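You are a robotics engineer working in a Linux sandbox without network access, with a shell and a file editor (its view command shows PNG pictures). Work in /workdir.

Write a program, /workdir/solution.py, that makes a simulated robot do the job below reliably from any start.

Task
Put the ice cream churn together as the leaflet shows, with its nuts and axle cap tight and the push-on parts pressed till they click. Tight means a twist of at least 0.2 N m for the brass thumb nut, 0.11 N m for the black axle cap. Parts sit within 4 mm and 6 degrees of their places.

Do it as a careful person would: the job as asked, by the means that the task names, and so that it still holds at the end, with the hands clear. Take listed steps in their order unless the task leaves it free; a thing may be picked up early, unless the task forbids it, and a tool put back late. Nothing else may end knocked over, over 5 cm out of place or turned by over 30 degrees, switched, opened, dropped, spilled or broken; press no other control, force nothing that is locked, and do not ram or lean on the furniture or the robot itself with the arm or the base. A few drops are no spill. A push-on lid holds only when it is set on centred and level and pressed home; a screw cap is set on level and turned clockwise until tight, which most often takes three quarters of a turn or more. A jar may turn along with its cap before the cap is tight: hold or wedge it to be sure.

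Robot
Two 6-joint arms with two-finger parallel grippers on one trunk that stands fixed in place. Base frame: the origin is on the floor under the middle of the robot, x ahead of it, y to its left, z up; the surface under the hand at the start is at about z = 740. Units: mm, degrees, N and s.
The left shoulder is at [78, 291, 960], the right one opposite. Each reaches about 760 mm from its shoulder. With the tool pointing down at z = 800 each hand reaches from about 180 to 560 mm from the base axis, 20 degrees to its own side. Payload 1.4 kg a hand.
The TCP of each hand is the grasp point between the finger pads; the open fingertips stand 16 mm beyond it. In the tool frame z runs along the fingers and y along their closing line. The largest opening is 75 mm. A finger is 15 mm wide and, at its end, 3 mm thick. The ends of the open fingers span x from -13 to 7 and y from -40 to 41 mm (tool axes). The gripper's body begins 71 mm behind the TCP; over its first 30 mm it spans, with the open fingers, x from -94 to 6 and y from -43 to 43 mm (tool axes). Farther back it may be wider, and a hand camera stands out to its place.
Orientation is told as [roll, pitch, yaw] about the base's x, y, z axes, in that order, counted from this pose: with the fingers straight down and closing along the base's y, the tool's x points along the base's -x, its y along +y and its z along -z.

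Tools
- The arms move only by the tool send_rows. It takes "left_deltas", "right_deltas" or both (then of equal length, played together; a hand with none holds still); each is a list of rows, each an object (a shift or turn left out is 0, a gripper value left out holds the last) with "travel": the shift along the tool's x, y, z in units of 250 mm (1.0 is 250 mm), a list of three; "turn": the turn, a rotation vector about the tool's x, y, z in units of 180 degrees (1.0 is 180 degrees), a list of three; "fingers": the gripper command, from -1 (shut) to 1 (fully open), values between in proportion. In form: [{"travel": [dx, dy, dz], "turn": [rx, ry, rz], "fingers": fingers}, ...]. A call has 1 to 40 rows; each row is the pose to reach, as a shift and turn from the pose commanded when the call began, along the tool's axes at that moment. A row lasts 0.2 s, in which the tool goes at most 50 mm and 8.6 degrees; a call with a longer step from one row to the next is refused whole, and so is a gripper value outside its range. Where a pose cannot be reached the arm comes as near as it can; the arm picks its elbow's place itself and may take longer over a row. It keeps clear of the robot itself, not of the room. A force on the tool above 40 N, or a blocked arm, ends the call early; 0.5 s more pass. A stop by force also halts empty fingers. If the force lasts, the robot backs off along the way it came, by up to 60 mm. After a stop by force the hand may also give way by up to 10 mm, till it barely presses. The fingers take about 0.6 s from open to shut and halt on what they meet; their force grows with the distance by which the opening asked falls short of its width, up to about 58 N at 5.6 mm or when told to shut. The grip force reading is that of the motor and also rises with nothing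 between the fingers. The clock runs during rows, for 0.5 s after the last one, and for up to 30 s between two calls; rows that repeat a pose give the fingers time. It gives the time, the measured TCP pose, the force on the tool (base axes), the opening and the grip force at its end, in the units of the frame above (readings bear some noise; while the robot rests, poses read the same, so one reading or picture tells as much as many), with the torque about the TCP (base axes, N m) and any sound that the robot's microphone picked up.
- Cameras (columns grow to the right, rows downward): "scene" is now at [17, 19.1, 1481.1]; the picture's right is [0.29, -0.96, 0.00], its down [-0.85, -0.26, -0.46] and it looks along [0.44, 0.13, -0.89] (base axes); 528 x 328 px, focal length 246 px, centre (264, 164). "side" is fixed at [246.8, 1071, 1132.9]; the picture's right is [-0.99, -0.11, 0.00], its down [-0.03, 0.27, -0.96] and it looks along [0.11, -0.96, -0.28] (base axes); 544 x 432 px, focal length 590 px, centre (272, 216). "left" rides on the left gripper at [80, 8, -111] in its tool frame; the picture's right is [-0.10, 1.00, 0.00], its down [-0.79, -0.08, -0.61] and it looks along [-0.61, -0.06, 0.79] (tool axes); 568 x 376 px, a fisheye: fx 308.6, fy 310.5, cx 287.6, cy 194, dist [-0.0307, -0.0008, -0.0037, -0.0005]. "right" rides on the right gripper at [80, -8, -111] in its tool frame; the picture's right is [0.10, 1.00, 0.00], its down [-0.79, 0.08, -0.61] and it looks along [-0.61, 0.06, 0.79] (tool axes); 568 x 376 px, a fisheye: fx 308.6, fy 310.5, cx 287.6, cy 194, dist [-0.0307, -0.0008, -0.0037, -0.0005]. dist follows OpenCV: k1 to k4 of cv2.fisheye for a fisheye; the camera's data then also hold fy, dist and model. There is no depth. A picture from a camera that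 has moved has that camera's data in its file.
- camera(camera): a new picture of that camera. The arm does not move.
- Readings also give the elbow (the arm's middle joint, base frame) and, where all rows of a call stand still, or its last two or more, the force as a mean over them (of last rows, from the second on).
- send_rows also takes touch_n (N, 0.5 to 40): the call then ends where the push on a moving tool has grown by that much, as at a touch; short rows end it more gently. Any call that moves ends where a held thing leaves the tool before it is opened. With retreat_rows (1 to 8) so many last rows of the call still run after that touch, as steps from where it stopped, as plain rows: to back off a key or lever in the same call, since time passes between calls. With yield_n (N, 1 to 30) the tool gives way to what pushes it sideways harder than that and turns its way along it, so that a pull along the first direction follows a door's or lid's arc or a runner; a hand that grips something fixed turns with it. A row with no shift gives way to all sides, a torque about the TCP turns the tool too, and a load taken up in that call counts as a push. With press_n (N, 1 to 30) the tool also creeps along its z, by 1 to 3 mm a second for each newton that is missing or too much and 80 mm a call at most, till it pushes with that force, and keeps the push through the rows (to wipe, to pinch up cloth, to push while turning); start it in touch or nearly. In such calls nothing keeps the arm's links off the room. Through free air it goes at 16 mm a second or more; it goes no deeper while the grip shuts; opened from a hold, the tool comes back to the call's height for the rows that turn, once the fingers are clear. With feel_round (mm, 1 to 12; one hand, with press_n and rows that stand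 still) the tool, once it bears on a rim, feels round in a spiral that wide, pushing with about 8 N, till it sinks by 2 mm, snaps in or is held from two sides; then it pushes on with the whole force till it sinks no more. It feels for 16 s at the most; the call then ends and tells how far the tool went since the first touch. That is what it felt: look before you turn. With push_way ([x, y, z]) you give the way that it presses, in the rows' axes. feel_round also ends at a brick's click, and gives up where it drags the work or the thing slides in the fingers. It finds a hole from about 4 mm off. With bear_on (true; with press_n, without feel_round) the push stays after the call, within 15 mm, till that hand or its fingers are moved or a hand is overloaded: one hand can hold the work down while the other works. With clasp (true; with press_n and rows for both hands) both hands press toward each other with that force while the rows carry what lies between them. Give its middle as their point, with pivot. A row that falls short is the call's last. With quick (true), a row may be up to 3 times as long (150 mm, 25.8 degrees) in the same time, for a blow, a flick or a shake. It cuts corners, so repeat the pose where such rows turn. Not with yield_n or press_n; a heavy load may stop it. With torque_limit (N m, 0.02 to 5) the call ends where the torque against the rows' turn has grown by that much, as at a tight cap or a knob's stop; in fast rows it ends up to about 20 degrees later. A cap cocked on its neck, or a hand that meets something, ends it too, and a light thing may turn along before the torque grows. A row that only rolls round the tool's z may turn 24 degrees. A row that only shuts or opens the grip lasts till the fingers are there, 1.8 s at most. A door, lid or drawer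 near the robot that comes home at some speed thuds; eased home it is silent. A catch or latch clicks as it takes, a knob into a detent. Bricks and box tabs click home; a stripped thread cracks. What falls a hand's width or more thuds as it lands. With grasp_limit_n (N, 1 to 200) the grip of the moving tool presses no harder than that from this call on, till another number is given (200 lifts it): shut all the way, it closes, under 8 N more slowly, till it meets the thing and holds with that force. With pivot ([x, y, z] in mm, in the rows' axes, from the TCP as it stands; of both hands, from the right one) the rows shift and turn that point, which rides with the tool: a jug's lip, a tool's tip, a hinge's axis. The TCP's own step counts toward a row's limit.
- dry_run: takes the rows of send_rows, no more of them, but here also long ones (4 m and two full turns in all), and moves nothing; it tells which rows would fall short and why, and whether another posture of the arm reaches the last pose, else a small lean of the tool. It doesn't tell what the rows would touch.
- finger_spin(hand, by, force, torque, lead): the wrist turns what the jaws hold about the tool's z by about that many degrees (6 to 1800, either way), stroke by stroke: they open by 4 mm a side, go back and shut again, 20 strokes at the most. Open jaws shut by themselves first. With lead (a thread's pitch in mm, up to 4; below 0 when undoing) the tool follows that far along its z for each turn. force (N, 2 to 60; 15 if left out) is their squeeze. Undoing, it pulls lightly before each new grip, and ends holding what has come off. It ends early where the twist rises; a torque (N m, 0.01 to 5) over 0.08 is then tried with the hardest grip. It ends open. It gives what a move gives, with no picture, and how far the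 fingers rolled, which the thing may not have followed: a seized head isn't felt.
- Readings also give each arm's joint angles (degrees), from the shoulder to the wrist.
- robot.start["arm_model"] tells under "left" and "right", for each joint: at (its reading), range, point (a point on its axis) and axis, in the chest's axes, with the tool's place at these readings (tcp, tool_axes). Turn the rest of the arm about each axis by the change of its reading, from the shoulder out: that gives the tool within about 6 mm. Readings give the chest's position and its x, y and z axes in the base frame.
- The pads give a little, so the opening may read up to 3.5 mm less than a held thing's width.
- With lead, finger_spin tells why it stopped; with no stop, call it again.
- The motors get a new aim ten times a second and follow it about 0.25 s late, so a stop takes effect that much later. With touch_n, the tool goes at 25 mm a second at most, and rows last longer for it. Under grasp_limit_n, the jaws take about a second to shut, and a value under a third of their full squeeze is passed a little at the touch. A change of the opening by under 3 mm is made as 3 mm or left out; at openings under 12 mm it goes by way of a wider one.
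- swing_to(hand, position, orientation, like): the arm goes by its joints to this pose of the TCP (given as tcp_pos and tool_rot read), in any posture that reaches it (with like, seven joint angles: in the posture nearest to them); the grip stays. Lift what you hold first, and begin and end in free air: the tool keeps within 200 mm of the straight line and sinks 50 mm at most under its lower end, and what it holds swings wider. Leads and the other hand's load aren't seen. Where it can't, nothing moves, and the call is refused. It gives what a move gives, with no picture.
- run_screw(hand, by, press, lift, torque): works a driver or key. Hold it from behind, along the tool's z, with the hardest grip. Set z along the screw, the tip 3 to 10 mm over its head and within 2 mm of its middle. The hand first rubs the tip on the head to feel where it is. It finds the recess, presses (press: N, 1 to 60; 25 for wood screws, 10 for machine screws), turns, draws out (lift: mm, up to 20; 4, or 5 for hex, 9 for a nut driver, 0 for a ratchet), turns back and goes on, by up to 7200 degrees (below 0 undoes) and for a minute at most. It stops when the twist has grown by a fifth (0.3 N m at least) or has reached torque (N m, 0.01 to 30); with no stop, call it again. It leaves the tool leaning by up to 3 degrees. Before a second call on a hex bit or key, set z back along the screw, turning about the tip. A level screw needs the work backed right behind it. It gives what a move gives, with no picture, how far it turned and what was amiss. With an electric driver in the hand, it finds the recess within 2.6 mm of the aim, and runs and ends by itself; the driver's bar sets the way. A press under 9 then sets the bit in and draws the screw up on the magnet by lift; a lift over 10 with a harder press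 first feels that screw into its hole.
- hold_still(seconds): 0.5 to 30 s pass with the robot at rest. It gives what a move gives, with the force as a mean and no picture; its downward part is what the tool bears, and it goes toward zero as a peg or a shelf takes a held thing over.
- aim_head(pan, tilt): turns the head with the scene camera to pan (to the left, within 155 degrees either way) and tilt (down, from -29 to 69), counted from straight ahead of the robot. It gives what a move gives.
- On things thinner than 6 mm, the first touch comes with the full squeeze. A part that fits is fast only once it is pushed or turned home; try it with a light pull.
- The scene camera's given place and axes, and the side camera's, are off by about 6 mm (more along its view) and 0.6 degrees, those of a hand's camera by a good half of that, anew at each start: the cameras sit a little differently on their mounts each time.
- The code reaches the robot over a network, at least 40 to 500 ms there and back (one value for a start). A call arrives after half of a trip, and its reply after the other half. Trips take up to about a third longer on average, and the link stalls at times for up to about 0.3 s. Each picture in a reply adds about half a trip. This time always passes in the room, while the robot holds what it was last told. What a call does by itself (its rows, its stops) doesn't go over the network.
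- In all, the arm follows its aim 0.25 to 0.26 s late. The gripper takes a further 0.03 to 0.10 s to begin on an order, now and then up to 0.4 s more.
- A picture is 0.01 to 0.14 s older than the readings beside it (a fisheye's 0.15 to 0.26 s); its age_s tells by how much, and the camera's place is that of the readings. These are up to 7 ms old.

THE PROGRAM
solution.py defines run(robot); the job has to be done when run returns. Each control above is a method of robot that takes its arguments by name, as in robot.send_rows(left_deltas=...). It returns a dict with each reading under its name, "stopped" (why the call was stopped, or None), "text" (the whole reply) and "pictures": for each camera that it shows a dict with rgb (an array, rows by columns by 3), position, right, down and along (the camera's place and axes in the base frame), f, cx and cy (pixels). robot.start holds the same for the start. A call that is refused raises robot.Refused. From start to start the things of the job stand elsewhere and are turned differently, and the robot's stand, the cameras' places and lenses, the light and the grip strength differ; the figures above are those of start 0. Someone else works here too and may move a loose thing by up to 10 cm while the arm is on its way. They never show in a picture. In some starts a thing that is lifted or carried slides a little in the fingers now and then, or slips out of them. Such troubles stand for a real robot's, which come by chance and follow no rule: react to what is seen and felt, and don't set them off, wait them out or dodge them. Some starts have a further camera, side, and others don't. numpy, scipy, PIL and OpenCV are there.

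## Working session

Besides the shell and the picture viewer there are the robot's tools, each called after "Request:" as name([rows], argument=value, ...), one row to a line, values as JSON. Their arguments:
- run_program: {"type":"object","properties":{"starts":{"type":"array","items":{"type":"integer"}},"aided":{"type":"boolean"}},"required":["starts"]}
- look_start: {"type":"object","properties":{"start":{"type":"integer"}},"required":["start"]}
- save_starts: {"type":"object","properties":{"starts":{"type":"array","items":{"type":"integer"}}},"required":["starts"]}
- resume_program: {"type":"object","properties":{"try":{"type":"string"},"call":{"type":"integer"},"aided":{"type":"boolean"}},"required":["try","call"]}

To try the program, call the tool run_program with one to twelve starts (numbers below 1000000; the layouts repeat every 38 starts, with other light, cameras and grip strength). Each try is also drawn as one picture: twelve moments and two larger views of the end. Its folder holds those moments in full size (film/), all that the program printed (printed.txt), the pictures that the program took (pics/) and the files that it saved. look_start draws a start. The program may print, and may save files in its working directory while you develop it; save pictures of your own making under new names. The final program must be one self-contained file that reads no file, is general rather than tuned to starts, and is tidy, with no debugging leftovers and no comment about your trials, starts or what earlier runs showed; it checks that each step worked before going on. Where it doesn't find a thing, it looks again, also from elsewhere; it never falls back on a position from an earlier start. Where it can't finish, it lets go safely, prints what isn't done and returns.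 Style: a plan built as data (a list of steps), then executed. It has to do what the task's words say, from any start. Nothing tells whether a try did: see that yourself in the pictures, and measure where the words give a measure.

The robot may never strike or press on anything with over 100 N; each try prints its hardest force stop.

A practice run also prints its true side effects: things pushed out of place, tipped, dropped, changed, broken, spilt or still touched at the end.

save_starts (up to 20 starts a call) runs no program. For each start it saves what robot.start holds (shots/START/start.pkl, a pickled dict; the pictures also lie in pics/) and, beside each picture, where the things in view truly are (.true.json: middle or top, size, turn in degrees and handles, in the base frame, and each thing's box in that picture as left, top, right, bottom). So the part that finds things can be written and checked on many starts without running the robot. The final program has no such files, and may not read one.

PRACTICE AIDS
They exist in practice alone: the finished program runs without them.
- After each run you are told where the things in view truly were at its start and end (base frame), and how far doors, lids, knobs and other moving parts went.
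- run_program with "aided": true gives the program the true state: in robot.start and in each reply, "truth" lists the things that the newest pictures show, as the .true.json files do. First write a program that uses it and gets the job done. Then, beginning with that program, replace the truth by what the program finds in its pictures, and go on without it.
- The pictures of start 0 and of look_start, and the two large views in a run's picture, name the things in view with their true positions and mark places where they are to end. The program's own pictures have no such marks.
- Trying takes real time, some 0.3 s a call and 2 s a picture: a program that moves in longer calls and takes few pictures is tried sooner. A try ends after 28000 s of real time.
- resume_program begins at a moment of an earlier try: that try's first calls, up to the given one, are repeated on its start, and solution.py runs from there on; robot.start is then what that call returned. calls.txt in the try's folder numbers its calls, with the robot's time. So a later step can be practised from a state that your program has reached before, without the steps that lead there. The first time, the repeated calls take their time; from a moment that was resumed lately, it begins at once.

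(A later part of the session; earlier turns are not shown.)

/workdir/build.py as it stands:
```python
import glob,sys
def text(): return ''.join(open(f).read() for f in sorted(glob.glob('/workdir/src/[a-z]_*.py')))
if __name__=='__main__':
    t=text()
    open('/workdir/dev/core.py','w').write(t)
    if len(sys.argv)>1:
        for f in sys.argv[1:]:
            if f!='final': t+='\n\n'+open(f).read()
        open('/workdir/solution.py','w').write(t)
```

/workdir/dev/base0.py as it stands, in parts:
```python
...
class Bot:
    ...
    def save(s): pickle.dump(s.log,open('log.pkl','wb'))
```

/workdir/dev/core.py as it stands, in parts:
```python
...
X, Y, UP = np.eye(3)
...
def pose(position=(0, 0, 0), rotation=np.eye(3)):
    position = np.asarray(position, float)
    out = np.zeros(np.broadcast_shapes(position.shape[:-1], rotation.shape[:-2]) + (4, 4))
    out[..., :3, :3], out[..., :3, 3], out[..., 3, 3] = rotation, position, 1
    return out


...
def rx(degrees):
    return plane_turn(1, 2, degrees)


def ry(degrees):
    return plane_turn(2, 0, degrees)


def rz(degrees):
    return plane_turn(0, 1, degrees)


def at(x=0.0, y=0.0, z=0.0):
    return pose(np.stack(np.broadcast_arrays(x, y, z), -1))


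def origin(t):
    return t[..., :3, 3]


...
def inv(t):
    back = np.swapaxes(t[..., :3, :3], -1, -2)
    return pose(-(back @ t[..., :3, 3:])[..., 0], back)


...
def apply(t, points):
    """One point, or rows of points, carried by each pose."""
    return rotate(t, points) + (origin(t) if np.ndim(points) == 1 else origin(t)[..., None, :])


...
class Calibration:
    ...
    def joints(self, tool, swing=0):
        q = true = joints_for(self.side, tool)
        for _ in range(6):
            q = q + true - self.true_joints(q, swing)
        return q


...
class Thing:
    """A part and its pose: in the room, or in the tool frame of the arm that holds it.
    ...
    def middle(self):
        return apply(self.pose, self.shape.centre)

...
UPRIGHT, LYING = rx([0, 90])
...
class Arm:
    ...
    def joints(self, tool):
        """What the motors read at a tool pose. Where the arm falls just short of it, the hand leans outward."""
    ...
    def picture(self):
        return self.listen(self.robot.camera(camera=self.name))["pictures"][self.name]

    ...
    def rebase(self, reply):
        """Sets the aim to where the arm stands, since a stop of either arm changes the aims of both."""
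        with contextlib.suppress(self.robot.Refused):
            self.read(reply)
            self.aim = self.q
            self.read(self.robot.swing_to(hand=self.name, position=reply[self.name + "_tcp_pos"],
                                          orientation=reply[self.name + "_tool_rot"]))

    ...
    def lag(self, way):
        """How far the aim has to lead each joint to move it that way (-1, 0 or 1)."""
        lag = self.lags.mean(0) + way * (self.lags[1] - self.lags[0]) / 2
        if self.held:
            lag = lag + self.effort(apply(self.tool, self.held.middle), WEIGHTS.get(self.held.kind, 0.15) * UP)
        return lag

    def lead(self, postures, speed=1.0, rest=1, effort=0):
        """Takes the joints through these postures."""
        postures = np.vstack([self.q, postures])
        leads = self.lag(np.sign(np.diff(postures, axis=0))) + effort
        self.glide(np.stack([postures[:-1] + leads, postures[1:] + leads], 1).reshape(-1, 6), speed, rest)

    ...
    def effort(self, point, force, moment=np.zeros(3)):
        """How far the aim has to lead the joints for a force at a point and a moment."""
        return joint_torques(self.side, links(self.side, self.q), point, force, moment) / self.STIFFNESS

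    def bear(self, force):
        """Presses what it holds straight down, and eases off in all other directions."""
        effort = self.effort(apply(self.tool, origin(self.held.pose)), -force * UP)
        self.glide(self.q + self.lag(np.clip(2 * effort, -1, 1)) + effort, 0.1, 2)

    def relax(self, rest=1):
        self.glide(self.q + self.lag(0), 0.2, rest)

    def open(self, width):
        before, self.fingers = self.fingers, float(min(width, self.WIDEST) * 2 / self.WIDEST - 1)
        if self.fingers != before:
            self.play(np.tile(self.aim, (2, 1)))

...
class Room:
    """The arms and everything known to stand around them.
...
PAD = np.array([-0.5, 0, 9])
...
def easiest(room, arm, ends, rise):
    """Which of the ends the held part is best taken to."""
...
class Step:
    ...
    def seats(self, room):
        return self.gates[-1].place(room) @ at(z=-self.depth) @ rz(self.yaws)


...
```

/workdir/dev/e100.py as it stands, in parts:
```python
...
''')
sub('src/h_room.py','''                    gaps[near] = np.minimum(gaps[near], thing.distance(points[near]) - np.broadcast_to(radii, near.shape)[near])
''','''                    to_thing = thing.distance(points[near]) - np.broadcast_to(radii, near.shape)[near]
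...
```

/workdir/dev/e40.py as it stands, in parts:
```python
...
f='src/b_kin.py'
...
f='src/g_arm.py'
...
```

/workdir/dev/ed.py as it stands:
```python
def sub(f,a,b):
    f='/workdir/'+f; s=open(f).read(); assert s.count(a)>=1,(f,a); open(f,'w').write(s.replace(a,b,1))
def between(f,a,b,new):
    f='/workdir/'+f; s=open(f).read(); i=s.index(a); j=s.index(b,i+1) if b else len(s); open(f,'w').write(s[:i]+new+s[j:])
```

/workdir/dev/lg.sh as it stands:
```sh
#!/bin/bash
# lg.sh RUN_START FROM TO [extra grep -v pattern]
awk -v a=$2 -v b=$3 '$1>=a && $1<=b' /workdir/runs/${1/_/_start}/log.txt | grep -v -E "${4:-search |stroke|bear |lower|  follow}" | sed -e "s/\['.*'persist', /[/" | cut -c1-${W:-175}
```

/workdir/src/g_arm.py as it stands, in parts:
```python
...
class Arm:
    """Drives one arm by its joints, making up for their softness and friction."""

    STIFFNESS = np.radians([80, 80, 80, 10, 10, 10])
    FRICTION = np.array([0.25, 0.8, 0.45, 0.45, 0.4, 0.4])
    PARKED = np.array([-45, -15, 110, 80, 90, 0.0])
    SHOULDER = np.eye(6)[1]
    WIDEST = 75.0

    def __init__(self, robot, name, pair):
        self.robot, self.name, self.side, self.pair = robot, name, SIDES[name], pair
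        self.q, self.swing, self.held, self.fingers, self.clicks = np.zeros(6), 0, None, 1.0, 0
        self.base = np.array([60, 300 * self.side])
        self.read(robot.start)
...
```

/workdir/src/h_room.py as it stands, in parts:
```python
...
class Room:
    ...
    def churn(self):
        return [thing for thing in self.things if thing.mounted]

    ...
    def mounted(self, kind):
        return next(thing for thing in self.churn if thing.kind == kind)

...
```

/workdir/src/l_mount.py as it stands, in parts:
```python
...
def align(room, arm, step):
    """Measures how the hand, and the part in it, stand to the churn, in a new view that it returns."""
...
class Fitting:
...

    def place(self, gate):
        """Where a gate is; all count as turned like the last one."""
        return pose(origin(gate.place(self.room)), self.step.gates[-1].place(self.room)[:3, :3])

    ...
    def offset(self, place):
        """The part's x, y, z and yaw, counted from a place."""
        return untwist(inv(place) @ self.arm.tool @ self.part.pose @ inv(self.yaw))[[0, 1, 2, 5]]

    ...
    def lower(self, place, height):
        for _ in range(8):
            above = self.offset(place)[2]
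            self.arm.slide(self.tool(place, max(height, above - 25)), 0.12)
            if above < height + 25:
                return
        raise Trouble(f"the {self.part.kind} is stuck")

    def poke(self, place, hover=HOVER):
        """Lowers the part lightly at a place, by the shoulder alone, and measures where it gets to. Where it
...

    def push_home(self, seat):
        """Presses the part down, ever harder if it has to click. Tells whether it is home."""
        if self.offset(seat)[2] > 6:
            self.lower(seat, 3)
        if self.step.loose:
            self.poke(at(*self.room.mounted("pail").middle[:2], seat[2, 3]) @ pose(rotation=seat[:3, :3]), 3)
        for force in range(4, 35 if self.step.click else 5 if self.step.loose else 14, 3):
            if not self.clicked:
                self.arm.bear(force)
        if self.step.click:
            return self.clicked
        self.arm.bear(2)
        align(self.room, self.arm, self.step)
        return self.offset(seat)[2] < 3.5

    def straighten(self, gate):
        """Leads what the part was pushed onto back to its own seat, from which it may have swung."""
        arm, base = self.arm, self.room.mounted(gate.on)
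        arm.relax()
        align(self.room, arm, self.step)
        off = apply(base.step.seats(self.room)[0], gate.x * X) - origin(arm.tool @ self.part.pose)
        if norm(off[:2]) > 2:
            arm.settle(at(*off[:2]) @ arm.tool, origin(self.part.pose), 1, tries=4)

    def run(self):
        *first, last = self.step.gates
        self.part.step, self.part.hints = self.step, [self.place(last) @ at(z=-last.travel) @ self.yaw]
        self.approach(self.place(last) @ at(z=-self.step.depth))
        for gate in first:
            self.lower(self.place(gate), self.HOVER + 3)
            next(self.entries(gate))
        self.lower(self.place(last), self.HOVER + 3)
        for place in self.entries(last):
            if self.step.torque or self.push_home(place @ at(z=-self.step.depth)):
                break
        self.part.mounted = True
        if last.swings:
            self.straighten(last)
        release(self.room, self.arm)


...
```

```bash
cd /workdir && python3 -c "
from PIL import Image
import glob
fs=sorted(glob.glob('runs/048_start221/pics/*_right.png'),key=lambda f:int(f.split('/')[-1].split('_')[0]))
print([f.split('/')[-1] for f in fs[-55:]])
a=Image.open('runs/049_start221/pics/1192_right.png');a.resize((1136,752),Image.LANCZOS).save('v/a.png')"; W=200 dev/lg.sh 034_15 0 9999 'said|stroke|search' | tail -60 | head -50
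```

```text
['839_right.png', '841_right.png', '843_right.png', '845_right.png', '847_right.png', '849_right.png', '851_right.png', '883_right.png', '885_right.png', '887_right.png', '889_right.png', '891_right.png', '893_right.png', '895_right.png', '897_right.png', '899_right.png', '901_right.png', '903_right.png', '905_right.png', '907_right.png', '909_right.png', '911_right.png', '913_right.png', '916_right.png', '921_right.png', '926_right.png', '934_right.png', '944_right.png', '946_right.png', '948_right.png', '950_right.png', '952_right.png', '954_right.png', '957_right.png', '962_right.png', '965_right.png', '976_right.png', '985_right.png', '1084_right.png', '1086_right.png', '1089_right.png', '1092_right.png', '1098_right.png', '1102_right.png', '1111_right.png', '1121_right.png', '1129_right.png', '1138_right.png', '1148_right.png', '1158_right.png', '1168_right.png', '1179_right.png', '1204_right.png', '1206_right.png', '1208_right.png']
1205  2418  inspect grip (700.8 -131.8 752.8 y-30 t89.7 m0.43) T(702 -130 751 y-28 t89)
1205  2418  plan right cost 10.5 hold (0, 0, 19) tilt 76 relay [ 448.1  -426.93  751.99]
1214  2447  hold grip (700.9 -131.9 752.9 y-31 t89.4 m0.44) T(702 -132 751 y-28 t89) lock 0.42 off [ 0.83  0.67 -0.5 ] 39.8
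1216  2450  picked [ 0.4 -0.5 -0.8  1.1  1.3 -0.4] far 1.0 m 0.35
1218  2454     follow [-0.2 -0.5 -0.1 -0.1 -0.2  0.1] m 0.63
1220  2459    bear 1.5 [ 446.  -429.9  754.3] [-2.7, 2.0, 6.0] 40.0
1220  2459  release grip (432.8 -442.9 754.5 y-45 t89.5 m0.63) T(435 -440 751 y-43 t89)
1223  2464  plan right cost 7.1 hold (0, 0, 20) tilt 65 direct
1230  2481  inspect grip (433.7 -442.7 753.4 y-50 t79.7 m0.38) T(436 -441 752 y-43 t88)
1230  2481  plan right cost 5.2 hold (0, 0, 20) tilt 50 direct
1241  2505  hold grip (433.6 -443.1 753.1 y-50 t79.8 m0.40) T(437 -442 752 y-40 t88) lock 0.41 off [ 0.02 -1.24  1.71] 22.1
1243  2508  picked [-0.4  0.   1.6  0.8  1.2 -1.7] far 0.1 m 0.31
1243  2508 == fit grip cpu 91
1247  2519     follow [-0.1  0.   0.3  0.2  4.2 -0.5] m 0.56
1247  2519  approach grip (443.9 86.5 948.0 y133 t4.8 m0.56) T(448 84 946 y-151 t8) drift [-1.9  5.   1.4  0.1 -0.4 -0.9] q [ 37.  29.  84.  21.  60. -20.]
1248  2521   lower 6.0 [-0.5  0.7  6.   0.1]
1256  2541     follow [ 0.1  0.1 -0.3  0.1 -3.5 -0.2] m 0.35
1256  2541   poke aim [0. 0. 0.] got [ 3.8  1.4  0.4 -0.1] tilt 3.6 m 0.35/0.30 T(455 79 941 y-151 t3)
1266  2564   poke aim [ 0.1 -0.6  0. ] got [-0.3  0.7  0.2 -0. ] tilt 1.2 m 0.46/0.33 T(452 81 941 y-151 t7)
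1276  2585   poke aim [ 0.5 -0.8  0. ] got [-0.2  1.8 -0.2  0.2] tilt 0.5 m 0.39/0.33 T(452 82 941 y-151 t5)
1284  2601   poke aim [-0.8 -0.3  0. ] got [-1.1  0.8 -0.3  0.2] tilt 0.3 m 0.48/0.33 T(451 81 941 y-151 t5)
1294  2623   poke aim [ 0.6 -2.   0. ] got [ 0.4 -2.5 -0.3  0.1] tilt 0.8 m 0.44/0.32 T(450 77 941 y-151 t5)
1304  2646   poke aim [0.8 0.7 0. ] got [ 1.5  2.1 -1.  -0.1] tilt 0.7 m 0.48/0.31 T(454 80 941 y-151 t6)
1314  2665   poke aim [-1.1  2.   0. ] got [-1.1  2.6 -1.2  0.2] tilt 1.0 m 0.40/0.31 T(452 81 941 y-151 t5)
1324  2686   poke aim [ 0.9 -1.4  0. ] got [  1.3 -16.3 -22.9  -0.4] tilt 5.1 m 0.39/0.25 T(443 69 919 y-151 t10)
1325  2689    bear 4 [426.3  53.4 873.1] [-0.8, -0.9, -0.8] 22.1
1326  2693    bear 7 [409.3  34.6 839. ] [0.5, 0.5, 1.0] 22.1
1327  2696    bear 10 [408.9  32.8 835.3] [0.8, 0.3, 11.7] 22.1
1328  2698    bear 13 [408.3  32.2 833.9] [-1.9, -0.9, 14.7] 22.1
1329  2701    bear 16 [407.4  31.5 833.1] [-0.3, -1.4, 17.2] 22.1
1330  2703    bear 19 [405.9  30.5 831.2] [-0.8, -1.0, 20.4] 22.1
1331  2705    bear 22 [405.   29.9 829.4] [-1.2, -0.6, 22.6] 22.1
1332  2706    bear 25 [404.   29.  825.5] [0.3, 0.2, 25.8] 22.1
1333  2708    bear 28 [403.8  28.3 823.4] [-0.5, -0.6, 29.1] 22.1
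1334  2710    bear 31 [403.8  28.2 822.4] [1.4, 0.4, 32.5] 22.1
1335  2712    bear 34 [403.3  28.6 821.7] [0.6, -0.6, 36.8] 22.1
1335  2712 !! trouble the grip does not go on ['carry_out', 'run', 'entries']
1335  2712  recover
1343  2734    bear 1.5 [ 435.3 -444.1  743.6] [-1.4, 0.9, 4.5] 22.1
1343  2734  release grip (435.3 -443.8 762.1 y-1 t0.9 m0.52) T(438 -439 760 y75 t4)
1355  2759  churn 0.33 pail (380.7 81.6 816.0 y62 t0.3 m0.51) T(384 83 815 y62 t0)
1355  2759 == 11 grip cpu 94
1355  2759  plan right cost 3.7 hold (0, 0, 20) tilt 30 direct
1363  2778  inspect grip (435.5 -441.0 762.9 y5 t0.7 m0.41) T(439 -438 759 y76 t0)
1363  2778  plan right cost 3.7 hold (0, 0, 20) tilt 35 direct
1371  2794  hold grip (435.7 -441.1 762.4 y5 t0.8 m0.42) T(439 -438 760 y76 t0) lock 0.44 off [ 0.78 -0.57  0.68] 21.8
1373  2797  picked [ 0.3  0.   0.3 -0.2 -1.5  0.2] far 1.6 m 0.52
1373  2797 == fit grip cpu 95
1376  2803  approach grip (452.6 84.7 954.1 y125 t1.0 m0.57) T(455 85 953 y-165 t2) drift [-0.3 -0.1 -0.3  0.3 -0.1 -0.2] q [43. 41. 55. 48. 84. -4.]
1377  2805   lower 6.0 [ 0.  -0.9  5.3 -0.4]
```

View /workdir/v/a.png

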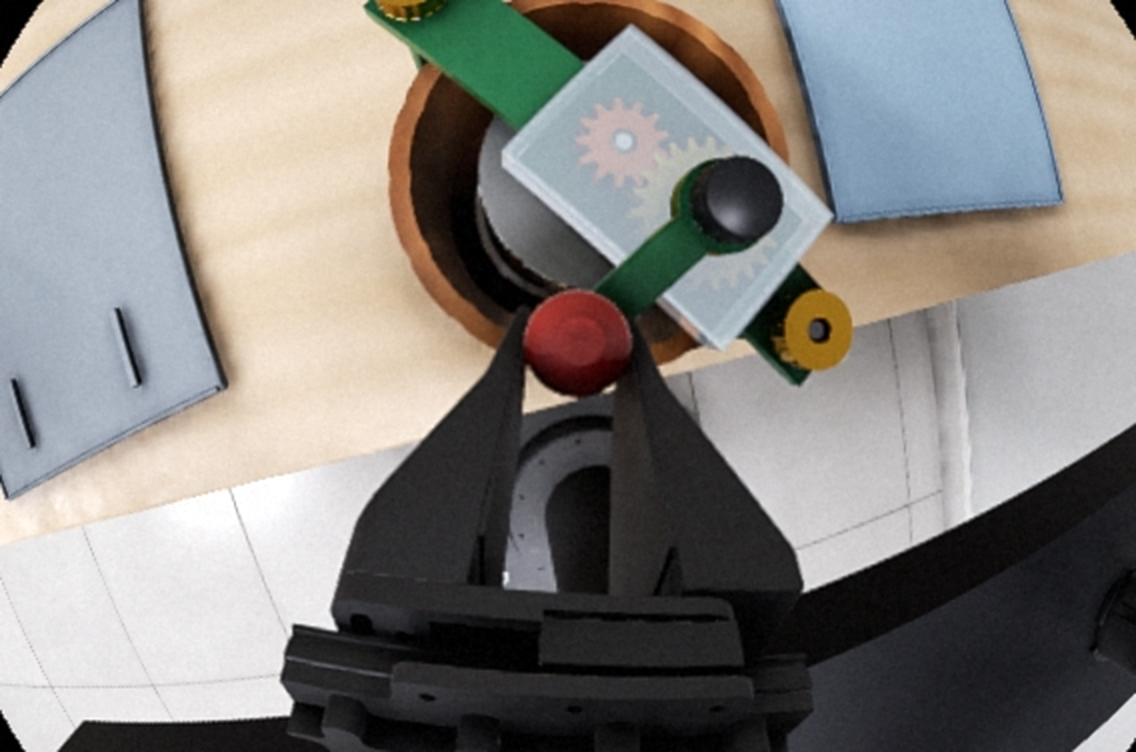

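```bash
cd /workdir && cat > dev/p1.py <<'EOF'
def _run(robot):
    room=Room(robot); a=room.arms[1]
    def show(w):
        a.picture(); print(w,[(t['name'][-5:],t['centre'],t['tilt']) for t in robot.truth if t['name'].endswith(('grip','crank','pail'))],a.clicks,a.reply['right_contact_force'],a.reply['right_tool_rot'],a.reply['right_tcp_pos'])
    show('start'); a.fingers=-1.0
    for b in room.arms: b.rebase(robot.start)
    show('rebased')
    a.relax(rest=10); show('relaxed')
    raise SystemExit('probe')
EOF
python3 build.py dev/hooks.py dev/main.py dev/p1.py
```

```text
(no output)
```

Request:
resume_program(try="048_start221", call=1121, aided=true)

```text
start 221: the program ran to its end; ended at 2425 s after 8 calls; force stops 0; side effects: churn grip is still touched; picture: runs/050_start221/film.png
truly, at the start (base frame, mm): wooden churn pail middle [540.0, 35.0, 815.0], turned 38.0 degrees; cream can middle [567.0, 429.0, 798.0], turned -84.0 degrees; white dasher middle [607.0, 287.0, 817.0], turned -41.0 degrees; can lid middle [476.0, 359.0, 759.0], turned -84.0 degrees; green gear bridge middle [385.0, 349.0, 780.0], turned -84.0 degrees; large yellow gear middle [396.0, -198.0, 762.0], turned -25.0 degrees; brass thumb nut middle [336.0, -294.0, 750.0], turned 169.0 degrees; brass thumb nut middle [489.0, -198.0, 755.0], turned -44.0 degrees; small orange gear middle [396.0, -333.0, 753.0], turned -93.0 degrees; clear gear cover middle [475.0, -302.0, 757.0], turned -93.0 degrees; green crank middle [556.0, -229.0, 760.0], turned -3.0 degrees; black axle cap middle [538.0, -361.0, 756.0], turned -27.0 degrees; red crank grip middle [701.0, -146.0, 751.0], turned -99.0 degrees; grey can board middle [484.0, 360.0, 747.0], turned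 -84.0 degrees; blue gear board middle [499.0, -273.0, 745.0], turned -93.0 degrees
truly, at the end (base frame, mm): wooden churn pail middle [392.0, 10.0, 815.0], turned 35.0 degrees; cream can middle [390.0, 10.0, 800.0], turned -144.0 degrees; white dasher middle [389.0, 9.0, 823.0], turned -100.0 degrees; can lid middle [389.0, 10.0, 855.0], turned 147.0 degrees; green gear bridge middle [391.0, 9.0, 895.0], turned -145.0 degrees; large yellow gear middle [362.0, -12.0, 896.0], turned -163.0 degrees; brass thumb nut middle [318.0, -42.0, 885.0], turned -65.0 degrees; brass thumb nut middle [465.0, 62.0, 885.0], turned 11.0 degrees; small orange gear middle [389.0, 9.0, 887.0], turned 151.0 degrees; clear gear cover middle [373.0, -4.0, 888.0], turned -145.0 degrees; green crank middle [348.0, 14.0, 910.0], turned -152.0 degrees; black axle cap middle [362.0, -12.0, 919.0], turned 32.0 degrees; red crank grip middle [334.0, 42.0, 927.0], turned 136.0 degrees; grey can board middle [484.0, 360.0, 747.0], turned -84.0 degrees; blue gear board middle [499.0, -273.0, 745.0], turned -93.0 degrees
start [(' pail', [391.0, 10.0, 815.0], 0), ('crank', [348.0, 14.0, 910.0], 3), (' grip', [335.0, 42.0, 930.0], 7)] 0 [-1.2, -0.4, 31.9] [6.2, 26.9, 162.5] [329.1, 33.1, 921.1]
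rebased [(' pail', [392.0, 10.0, 815.0], 0), ('crank', [348.0, 14.0, 910.0], 2), (' grip', [334.0, 42.0, 927.0], 2)] 1 [0.5, 0.6, 3.9] [4.5, 28.4, 161.4] [331.8, 34.7, 927.1]
relaxed [(' pail', [392.0, 10.0, 815.0], 0), ('crank', [348.0, 14.0, 910.0], 2), (' grip', [334.0, 42.0, 927.0], 2)] 1 [1.4, 0.7, 0.8] [4.0, 28.4, 160.8] [331.6, 35.3, 928.0]
68, in _run
    raise SystemExit('probe')
SystemExit: probe
```

```bash
cd /workdir && cat > dev/p1.py <<'EOF'
def _run(robot):
    room=Room(robot); a=room.arms[1]
    def show(w):
        a.picture(); print(w,[(t['name'][-5:],t['centre'],t['tilt'],t['yaw']) for t in robot.truth if t['name'].endswith(('grip','crank'))],a.clicks,a.reply['right_contact_force'],a.reply['right_tool_rot'],a.reply['right_tcp_pos'])
    show('start'); a.fingers=-1.0
    g=[t for t in robot.truth if t['name'].endswith('grip')][0]
    th=Thing('grip',np.eye(4)); a.held=th; th.holder=a; th.pose=inv(a.tool)@pose(apply(a.tool,PAD)-22*UP)
    e=a.effort(apply(a.tool, origin(th.pose)), -19*UP); a.aim=a.q+a.lag(np.clip(2*e,-1,1))+e
    a.bear(22); show(22)
    tool,foot=a.tool,pose(apply(a.tool,origin(th.pose)))
    for yaw in 0,90,180,270:
        if a.clicks: break
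        a.lead(a.joints(foot@rz(yaw)@ry(5)@rz(-yaw)@inv(foot)@tool),0.1,2,effort=a.effort(origin(foot),-19*UP)); show(yaw)
    a.relax(rest=10); show('relaxed')
    raise SystemExit('probe')
EOF
python3 build.py dev/hooks.py dev/main.py dev/p1.py; grep -n "class Thing" -A22 src/*.py
```

```text
src/e_fit.py:61:class Thing:
src/e_fit.py-62-    """A part and its pose: in the room, or in the tool frame of the arm that holds it.
src/e_fit.py-63-
src/e_fit.py-64-    A held part is seen from one side only; it looks `farther` from the camera than it is. `hints` are
src/e_fit.py-65-    poses off the table at which it is also looked for, and `home` is where it was taken from. `step` is the
src/e_fit.py-66-    step of the plan that fits it, `misses` how often that has failed, and `turned` how far it has been screwed on.
src/e_fit.py-67-    """
src/e_fit.py-68-
src/e_fit.py-69-    def __init__(self, kind, place):
src/e_fit.py-70-        self.kind, self.shape, self.pose, self.mounted = kind, SHAPES[kind], place, kind == "pail"
src/e_fit.py-71-        self.holder, self.hold, self.farther, self.match, self.sightings = None, None, 0.0, 0.0, 0
src/e_fit.py-72-        self.hints, self.home, self.step, self.misses, self.turned = [], place, None, 0, 0
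src/e_fit.py-73-        self.expect(place, LOOSE)
src/e_fit.py-74-
src/e_fit.py-75-    @property
src/e_fit.py-76-    def middle(self):
src/e_fit.py-77-        return apply(self.pose, self.shape.centre)
src/e_fit.py-78-
src/e_fit.py-79-    @property
src/e_fit.py-80-    def ray(self):
src/e_fit.py-81-        """The way from its holder's camera to a held part."""
src/e_fit.py-82-        return unit(self.middle - origin(self.holder.calibration.mount))
src/e_fit.py-83-
```

Request:
resume_program(try="048_start221", call=1116, aided=true)

```text
start 221: the program ran to its end; ended at 2425 s after 11 calls; force stops 0; side effects: churn grip is still touched; picture: runs/051_start221/film.png
truly, at the start (base frame, mm): wooden churn pail middle [540.0, 35.0, 815.0], turned 38.0 degrees; cream can middle [567.0, 429.0, 798.0], turned -84.0 degrees; white dasher middle [607.0, 287.0, 817.0], turned -41.0 degrees; can lid middle [476.0, 359.0, 759.0], turned -84.0 degrees; green gear bridge middle [385.0, 349.0, 780.0], turned -84.0 degrees; large yellow gear middle [396.0, -198.0, 762.0], turned -25.0 degrees; brass thumb nut middle [336.0, -294.0, 750.0], turned 169.0 degrees; brass thumb nut middle [489.0, -198.0, 755.0], turned -44.0 degrees; small orange gear middle [396.0, -333.0, 753.0], turned -93.0 degrees; clear gear cover middle [475.0, -302.0, 757.0], turned -93.0 degrees; green crank middle [556.0, -229.0, 760.0], turned -3.0 degrees; black axle cap middle [538.0, -361.0, 756.0], turned -27.0 degrees; red crank grip middle [701.0, -146.0, 751.0], turned -99.0 degrees; grey can board middle [484.0, 360.0, 747.0], turned -84.0 degrees; blue gear board middle [499.0, -273.0, 745.0], turned -93.0 degrees
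truly, at the end (base frame, mm): wooden churn pail middle [391.0, 10.0, 815.0], turned 35.0 degrees; cream can middle [390.0, 10.0, 800.0], turned -144.0 degrees; white dasher middle [389.0, 9.0, 823.0], turned -100.0 degrees; can lid middle [389.0, 10.0, 855.0], turned 147.0 degrees; green gear bridge middle [391.0, 9.0, 895.0], turned -145.0 degrees; large yellow gear middle [362.0, -12.0, 896.0], turned -165.0 degrees; brass thumb nut middle [318.0, -42.0, 885.0], turned -65.0 degrees; brass thumb nut middle [465.0, 62.0, 885.0], turned 11.0 degrees; small orange gear middle [389.0, 9.0, 887.0], turned 151.0 degrees; clear gear cover middle [373.0, -4.0, 888.0], turned -145.0 degrees; green crank middle [349.0, 14.0, 910.0], turned -155.0 degrees; black axle cap middle [362.0, -12.0, 919.0], turned 32.0 degrees; red crank grip middle [336.0, 43.0, 927.0], turned 132.0 degrees; grey can board middle [484.0, 360.0, 747.0], turned -84.0 degrees; blue gear board middle [499.0, -273.0, 745.0], turned -93.0 degrees
start [('crank', [348.0, 13.0, 910.0], 2, -151.0), (' grip', [335.0, 41.0, 931.0], 8, 135.0)] 0 [-0.1, 0.2, 19.8] [3.9, 27.0, 159.8] [331.6, 33.5, 929.9]
22 [('crank', [348.0, 13.0, 910.0], 3, -151.0), (' grip', [335.0, 41.0, 930.0], 8, 135.0)] 0 [-0.9, 0.4, 22.6] [4.4, 27.0, 160.1] [331.4, 32.2, 928.3]
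0 [('crank', [348.0, 14.0, 910.0], 2, -152.0), (' grip', [336.0, 42.0, 930.0], 8, 136.0)] 0 [-3.1, -0.2, 16.9] [6.8, 23.1, 161.8] [332.8, 33.9, 930.7]
90 [('crank', [349.0, 14.0, 910.0], 3, -154.0), (' grip', [335.0, 44.0, 926.0], 3, 134.0)] 1 [-2.2, -3.5, 17.5] [8.0, 27.7, 160.2] [329.8, 36.0, 925.5]
relaxed [('crank', [349.0, 14.0, 910.0], 2, -155.0), (' grip', [336.0, 43.0, 927.0], 3, 132.0)] 1 [0.3, -0.9, 0.6] [6.8, 28.7, 158.8] [332.8, 36.0, 930.0]
74, in _run
    raise SystemExit('probe')
SystemExit: probe
```

```bash
cd /workdir && diff -rq src src_old6; grep -n "clicks\|clicked" src/*.py dev/main.py dev/hooks.py; cat dev/hooks.py | head -60; cat dev/ed.py
```

```text
src/a_geom.py:5:in the fingers, felt onto its seat, pressed till it clicks or screwed till it is tight, and checked.
src/g_arm.py:27:        self.q, self.swing, self.held, self.fingers, self.clicks = np.zeros(6), 0, None, 1.0, 0
src/g_arm.py:44:        self.clicks += any(word in reply["text"].partition("heard:")[2] for word in ("snap", "click"))
src/l_mount.py:28:        self.room, self.arm, self.step, self.part, self.clicks = room, arm, step, arm.held, arm.clicks
src/l_mount.py:32:    def clicked(self):
src/l_mount.py:33:        return self.step.click and self.arm.clicks > self.clicks
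src/l_mount.py:95:            if z < top - drop and np.hypot(x, y) < 7 or self.clicked:
src/l_mount.py:112:            if not self.clicked:
src/l_mount.py:115:            return self.clicked
import pickle,os,sys,time,io
np.set_printoptions(precision=2,suppress=True,linewidth=200,legacy='1.25')
cv2.setNumThreads(0)
class Spy:
    def __init__(s,robot): s.r=robot; s.n=0; s.start=robot.start; s.Refused=robot.Refused; s.truth=robot.start.get('truth')
    def __getattr__(s,k):
        f=getattr(s.r,k)
        def g(**kw):
            r=f(**kw); s.n+=1
            if r.get('truth'): s.truth=r['truth']
            return r
        return g
_G=globals()
class _P(pickle.Pickler):
    def persistent_id(s,o):
        if isinstance(o,Spy): return ('robot',)
        if isinstance(o,type) and _G.get(o.__name__) is o: return ('g',o.__name__)
        if isinstance(o,Shape): return ('shape',[k for k,v in SHAPES.items() if v is o][0])
def save(name,room):
    room.calls=room.arms[0].robot.n
    with open(name+'.pkl','wb') as f: _P(f).dump(room)
    print('SAVED',name,'call',room.calls)
def restore(path,robot):
    class U(pickle.Unpickler):
        def persistent_load(s,p): return robot if p[0]=='robot' else _G[p[1]] if p[0]=='g' else SHAPES[p[1]]
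    room=U(open(path,'rb')).load()
    if robot: robot.n=room.calls
    return room
_play=Arm.play
def _logplay(s,aims,**kw):
    try: return _play(s,aims,**kw)
    finally:
        r=s.reply
        with open('plays.pkl','ab') as f: pickle.dump(dict(n=s.robot.n,h=s.name,rows=len(aims),aim=s.aim,q=s.q,tool=s.tool,by=[sys._getframe(i).f_code.co_name for i in (1,2,3,4)],opening=s.opening,force=r[s.name+'_contact_force'],moment=r[s.name+'_moment'],text=r['text'],lags=s.lags.copy()),f)
Arm.play=_logplay
_look=Arm.look
def _loglook(s):
    v=_look(s); v.n=s.robot.n; v.truth=s.robot.truth; return v
Arm.look=_loglook
_adjust=adjust
def adjust(views,things,reaches,others=(),arms=(),**kw):
    r=_adjust(views,things,reaches,others,arms,**kw)
    by=sys._getframe(1).f_code.co_name
    if by!='search' and hasattr(views[0],'n') and not _G.get('OFFLINE'):
        with open('fits.pkl','ab') as f: pickle.dump(dict(by=by,views=[dict(n=v.n,h=v.arm.name,q=v.q,swing=v.swing,opening=v.opening,nudge=v.nudge,truth=v.truth,cal=(v.arm.calibration.given_mount,v.arm.calibration.errors)) for v in views],things=[dict(kind=t.kind,pose=t.pose,holder=t.holder and t.holder.name,fit=t in things,farther=t.farther,match=t.match,prior=(t.expected,t.spread,t.frame)) for t in dict.fromkeys([*things,*others])]),f)
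    return r
def truth(robot,*words):
    for t in robot.truth or []:
        if any(t['name'].endswith(w) for w in words): print('   T',t['name'],t['centre'],t['yaw'],t['tilt'],t['foot_top_z'])
def sync(room,run,n):
    f=open(f'/workdir/runs/{run}/plays.pkl','rb'); robot=room.arms[0].robot; robot.n=n
    try:
        while 1:
            e=pickle.load(f)
            for a in room.arms:
                if e['n']<=n and e['h']==a.name: a.aim=e['aim']; a.lags=e['lags']
    except EOFError: pass
    for a in room.arms: a.read(robot.start)
def sub(f,a,b):
    f='/workdir/'+f; s=open(f).read(); assert s.count(a)>=1,(f,a); open(f,'w').write(s.replace(a,b,1))
def between(f,a,b,new):
    f='/workdir/'+f; s=open(f).read(); i=s.index(a); j=s.index(b,i+1) if b else len(s); open(f,'w').write(s[:i]+new+s[j:])
```

```bash
cd /workdir/dev && cat ../runs/04[5-7]*/log.txt | grep -o "heard:[^']*" | sort | uniq -c | sort -rn | head; cat > e113.py <<'EOF'
from ed import *
sub('src/g_arm.py','''    """Drives one arm by its joints, making up for their softness and friction."""
''','''    """Drives one arm by its joints, making up for their softness and friction.

    `held` is the part in its fingers, and `pushed` the push-on part that it last brought to the churn.
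    """
''')
sub('src/g_arm.py','self.q, self.swing, self.held, self.fingers, self.clicks = np.zeros(6), 0, None, 1.0, 0','self.q, self.swing, self.fingers, self.held, self.pushed = np.zeros(6), 0, 1.0, None, None')
sub('src/g_arm.py','''        self.clicks += any(word in reply["text"].partition("heard:")[2] for word in ("snap", "click"))
''','''        """A click, whenever it comes, tells that the push-on part is home."""
        if any(word in reply["text"].partition("heard:")[2] for word in ("snap", "click")):
            for arm in self.pair:
                if arm.pushed:
                    arm.pushed.mounted = True
''')
sub('src/h_room.py','return [thing for thing in self.things if thing.mounted]','return [thing for thing in self.things if thing.mounted and not thing.holder]')
between('src/l_mount.py','        self.room, self.arm, self.step, self.part, self.clicks =','    def place(self, gate):','''        self.room, self.arm, self.step, self.part = room, arm, step, arm.held
        self.yaw = rz(step.yaws[easiest(room, arm, step.seats(room), step.rise)])

''')
sub('src/l_mount.py','< 7 or self.clicked:','< 7 or self.part.mounted:')
between('src/l_mount.py','    def push_home(self, seat):','    def straighten(','''    def press(self, *forces):
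        for force in forces:
            if not self.part.mounted:
                self.arm.bear(force)

    def rock(self, force):
        """Rocks the part about its foot under a push, in case it is cocked."""
        arm = self.arm
        tool, foot = arm.tool, pose(origin(arm.tool @ self.part.pose))
        for lean in ry(5), rx(5), ry(-5), rx(-5), UPRIGHT:
            if not self.part.mounted:
                arm.lead(arm.joints(foot @ lean @ inv(foot) @ tool), 0.1, 2, arm.effort(origin(foot), -force * UP))

    def push_home(self, seat):
        """Presses the part down, ever harder if it has to click. Tells whether it is home."""
        if self.offset(seat)[2] > 6:
            self.lower(seat, 3)
        if self.step.click:
            self.press(*range(4, 23, 3))
            self.rock(20)
            self.press(25, 29, 33, 2)
            return self.part.mounted
        if self.step.loose:
            self.poke(at(*self.room.mounted("pail").middle[:2], seat[2, 3]) @ pose(rotation=seat[:3, :3]), 3)
        self.press(*range(4, 5 if self.step.loose else 14, 3), 2)
        align(self.room, self.arm, self.step)
        return self.offset(seat)[2] < 3.5

''')
sub('src/l_mount.py','''        self.lower(self.place(last), self.HOVER + 3)
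        for place''','''        self.arm.pushed = self.part if self.step.click else None
        self.lower(self.place(last), self.HOVER + 3)
        for place''')
EOF
python3 e113.py && cd .. && grep -n "^UPRIGHT\|UPRIGHT, LYING" src/*.py; awk 'length>120{print FILENAME":"FNR}' src/*.py; python3 build.py dev/hooks.py dev/main.py; python3 -c "
import sys; sys.path.insert(0,'dev'); import core; print(core.UPRIGHT.shape)"
```

```text
     66 heard: thud
     46 heard: snap
      1 heard: thud, thud, thud, thud
      1 heard: thud, thud
src/f_find.py:20:UPRIGHT, LYING = rx([0, 90])
(4, 4)
```

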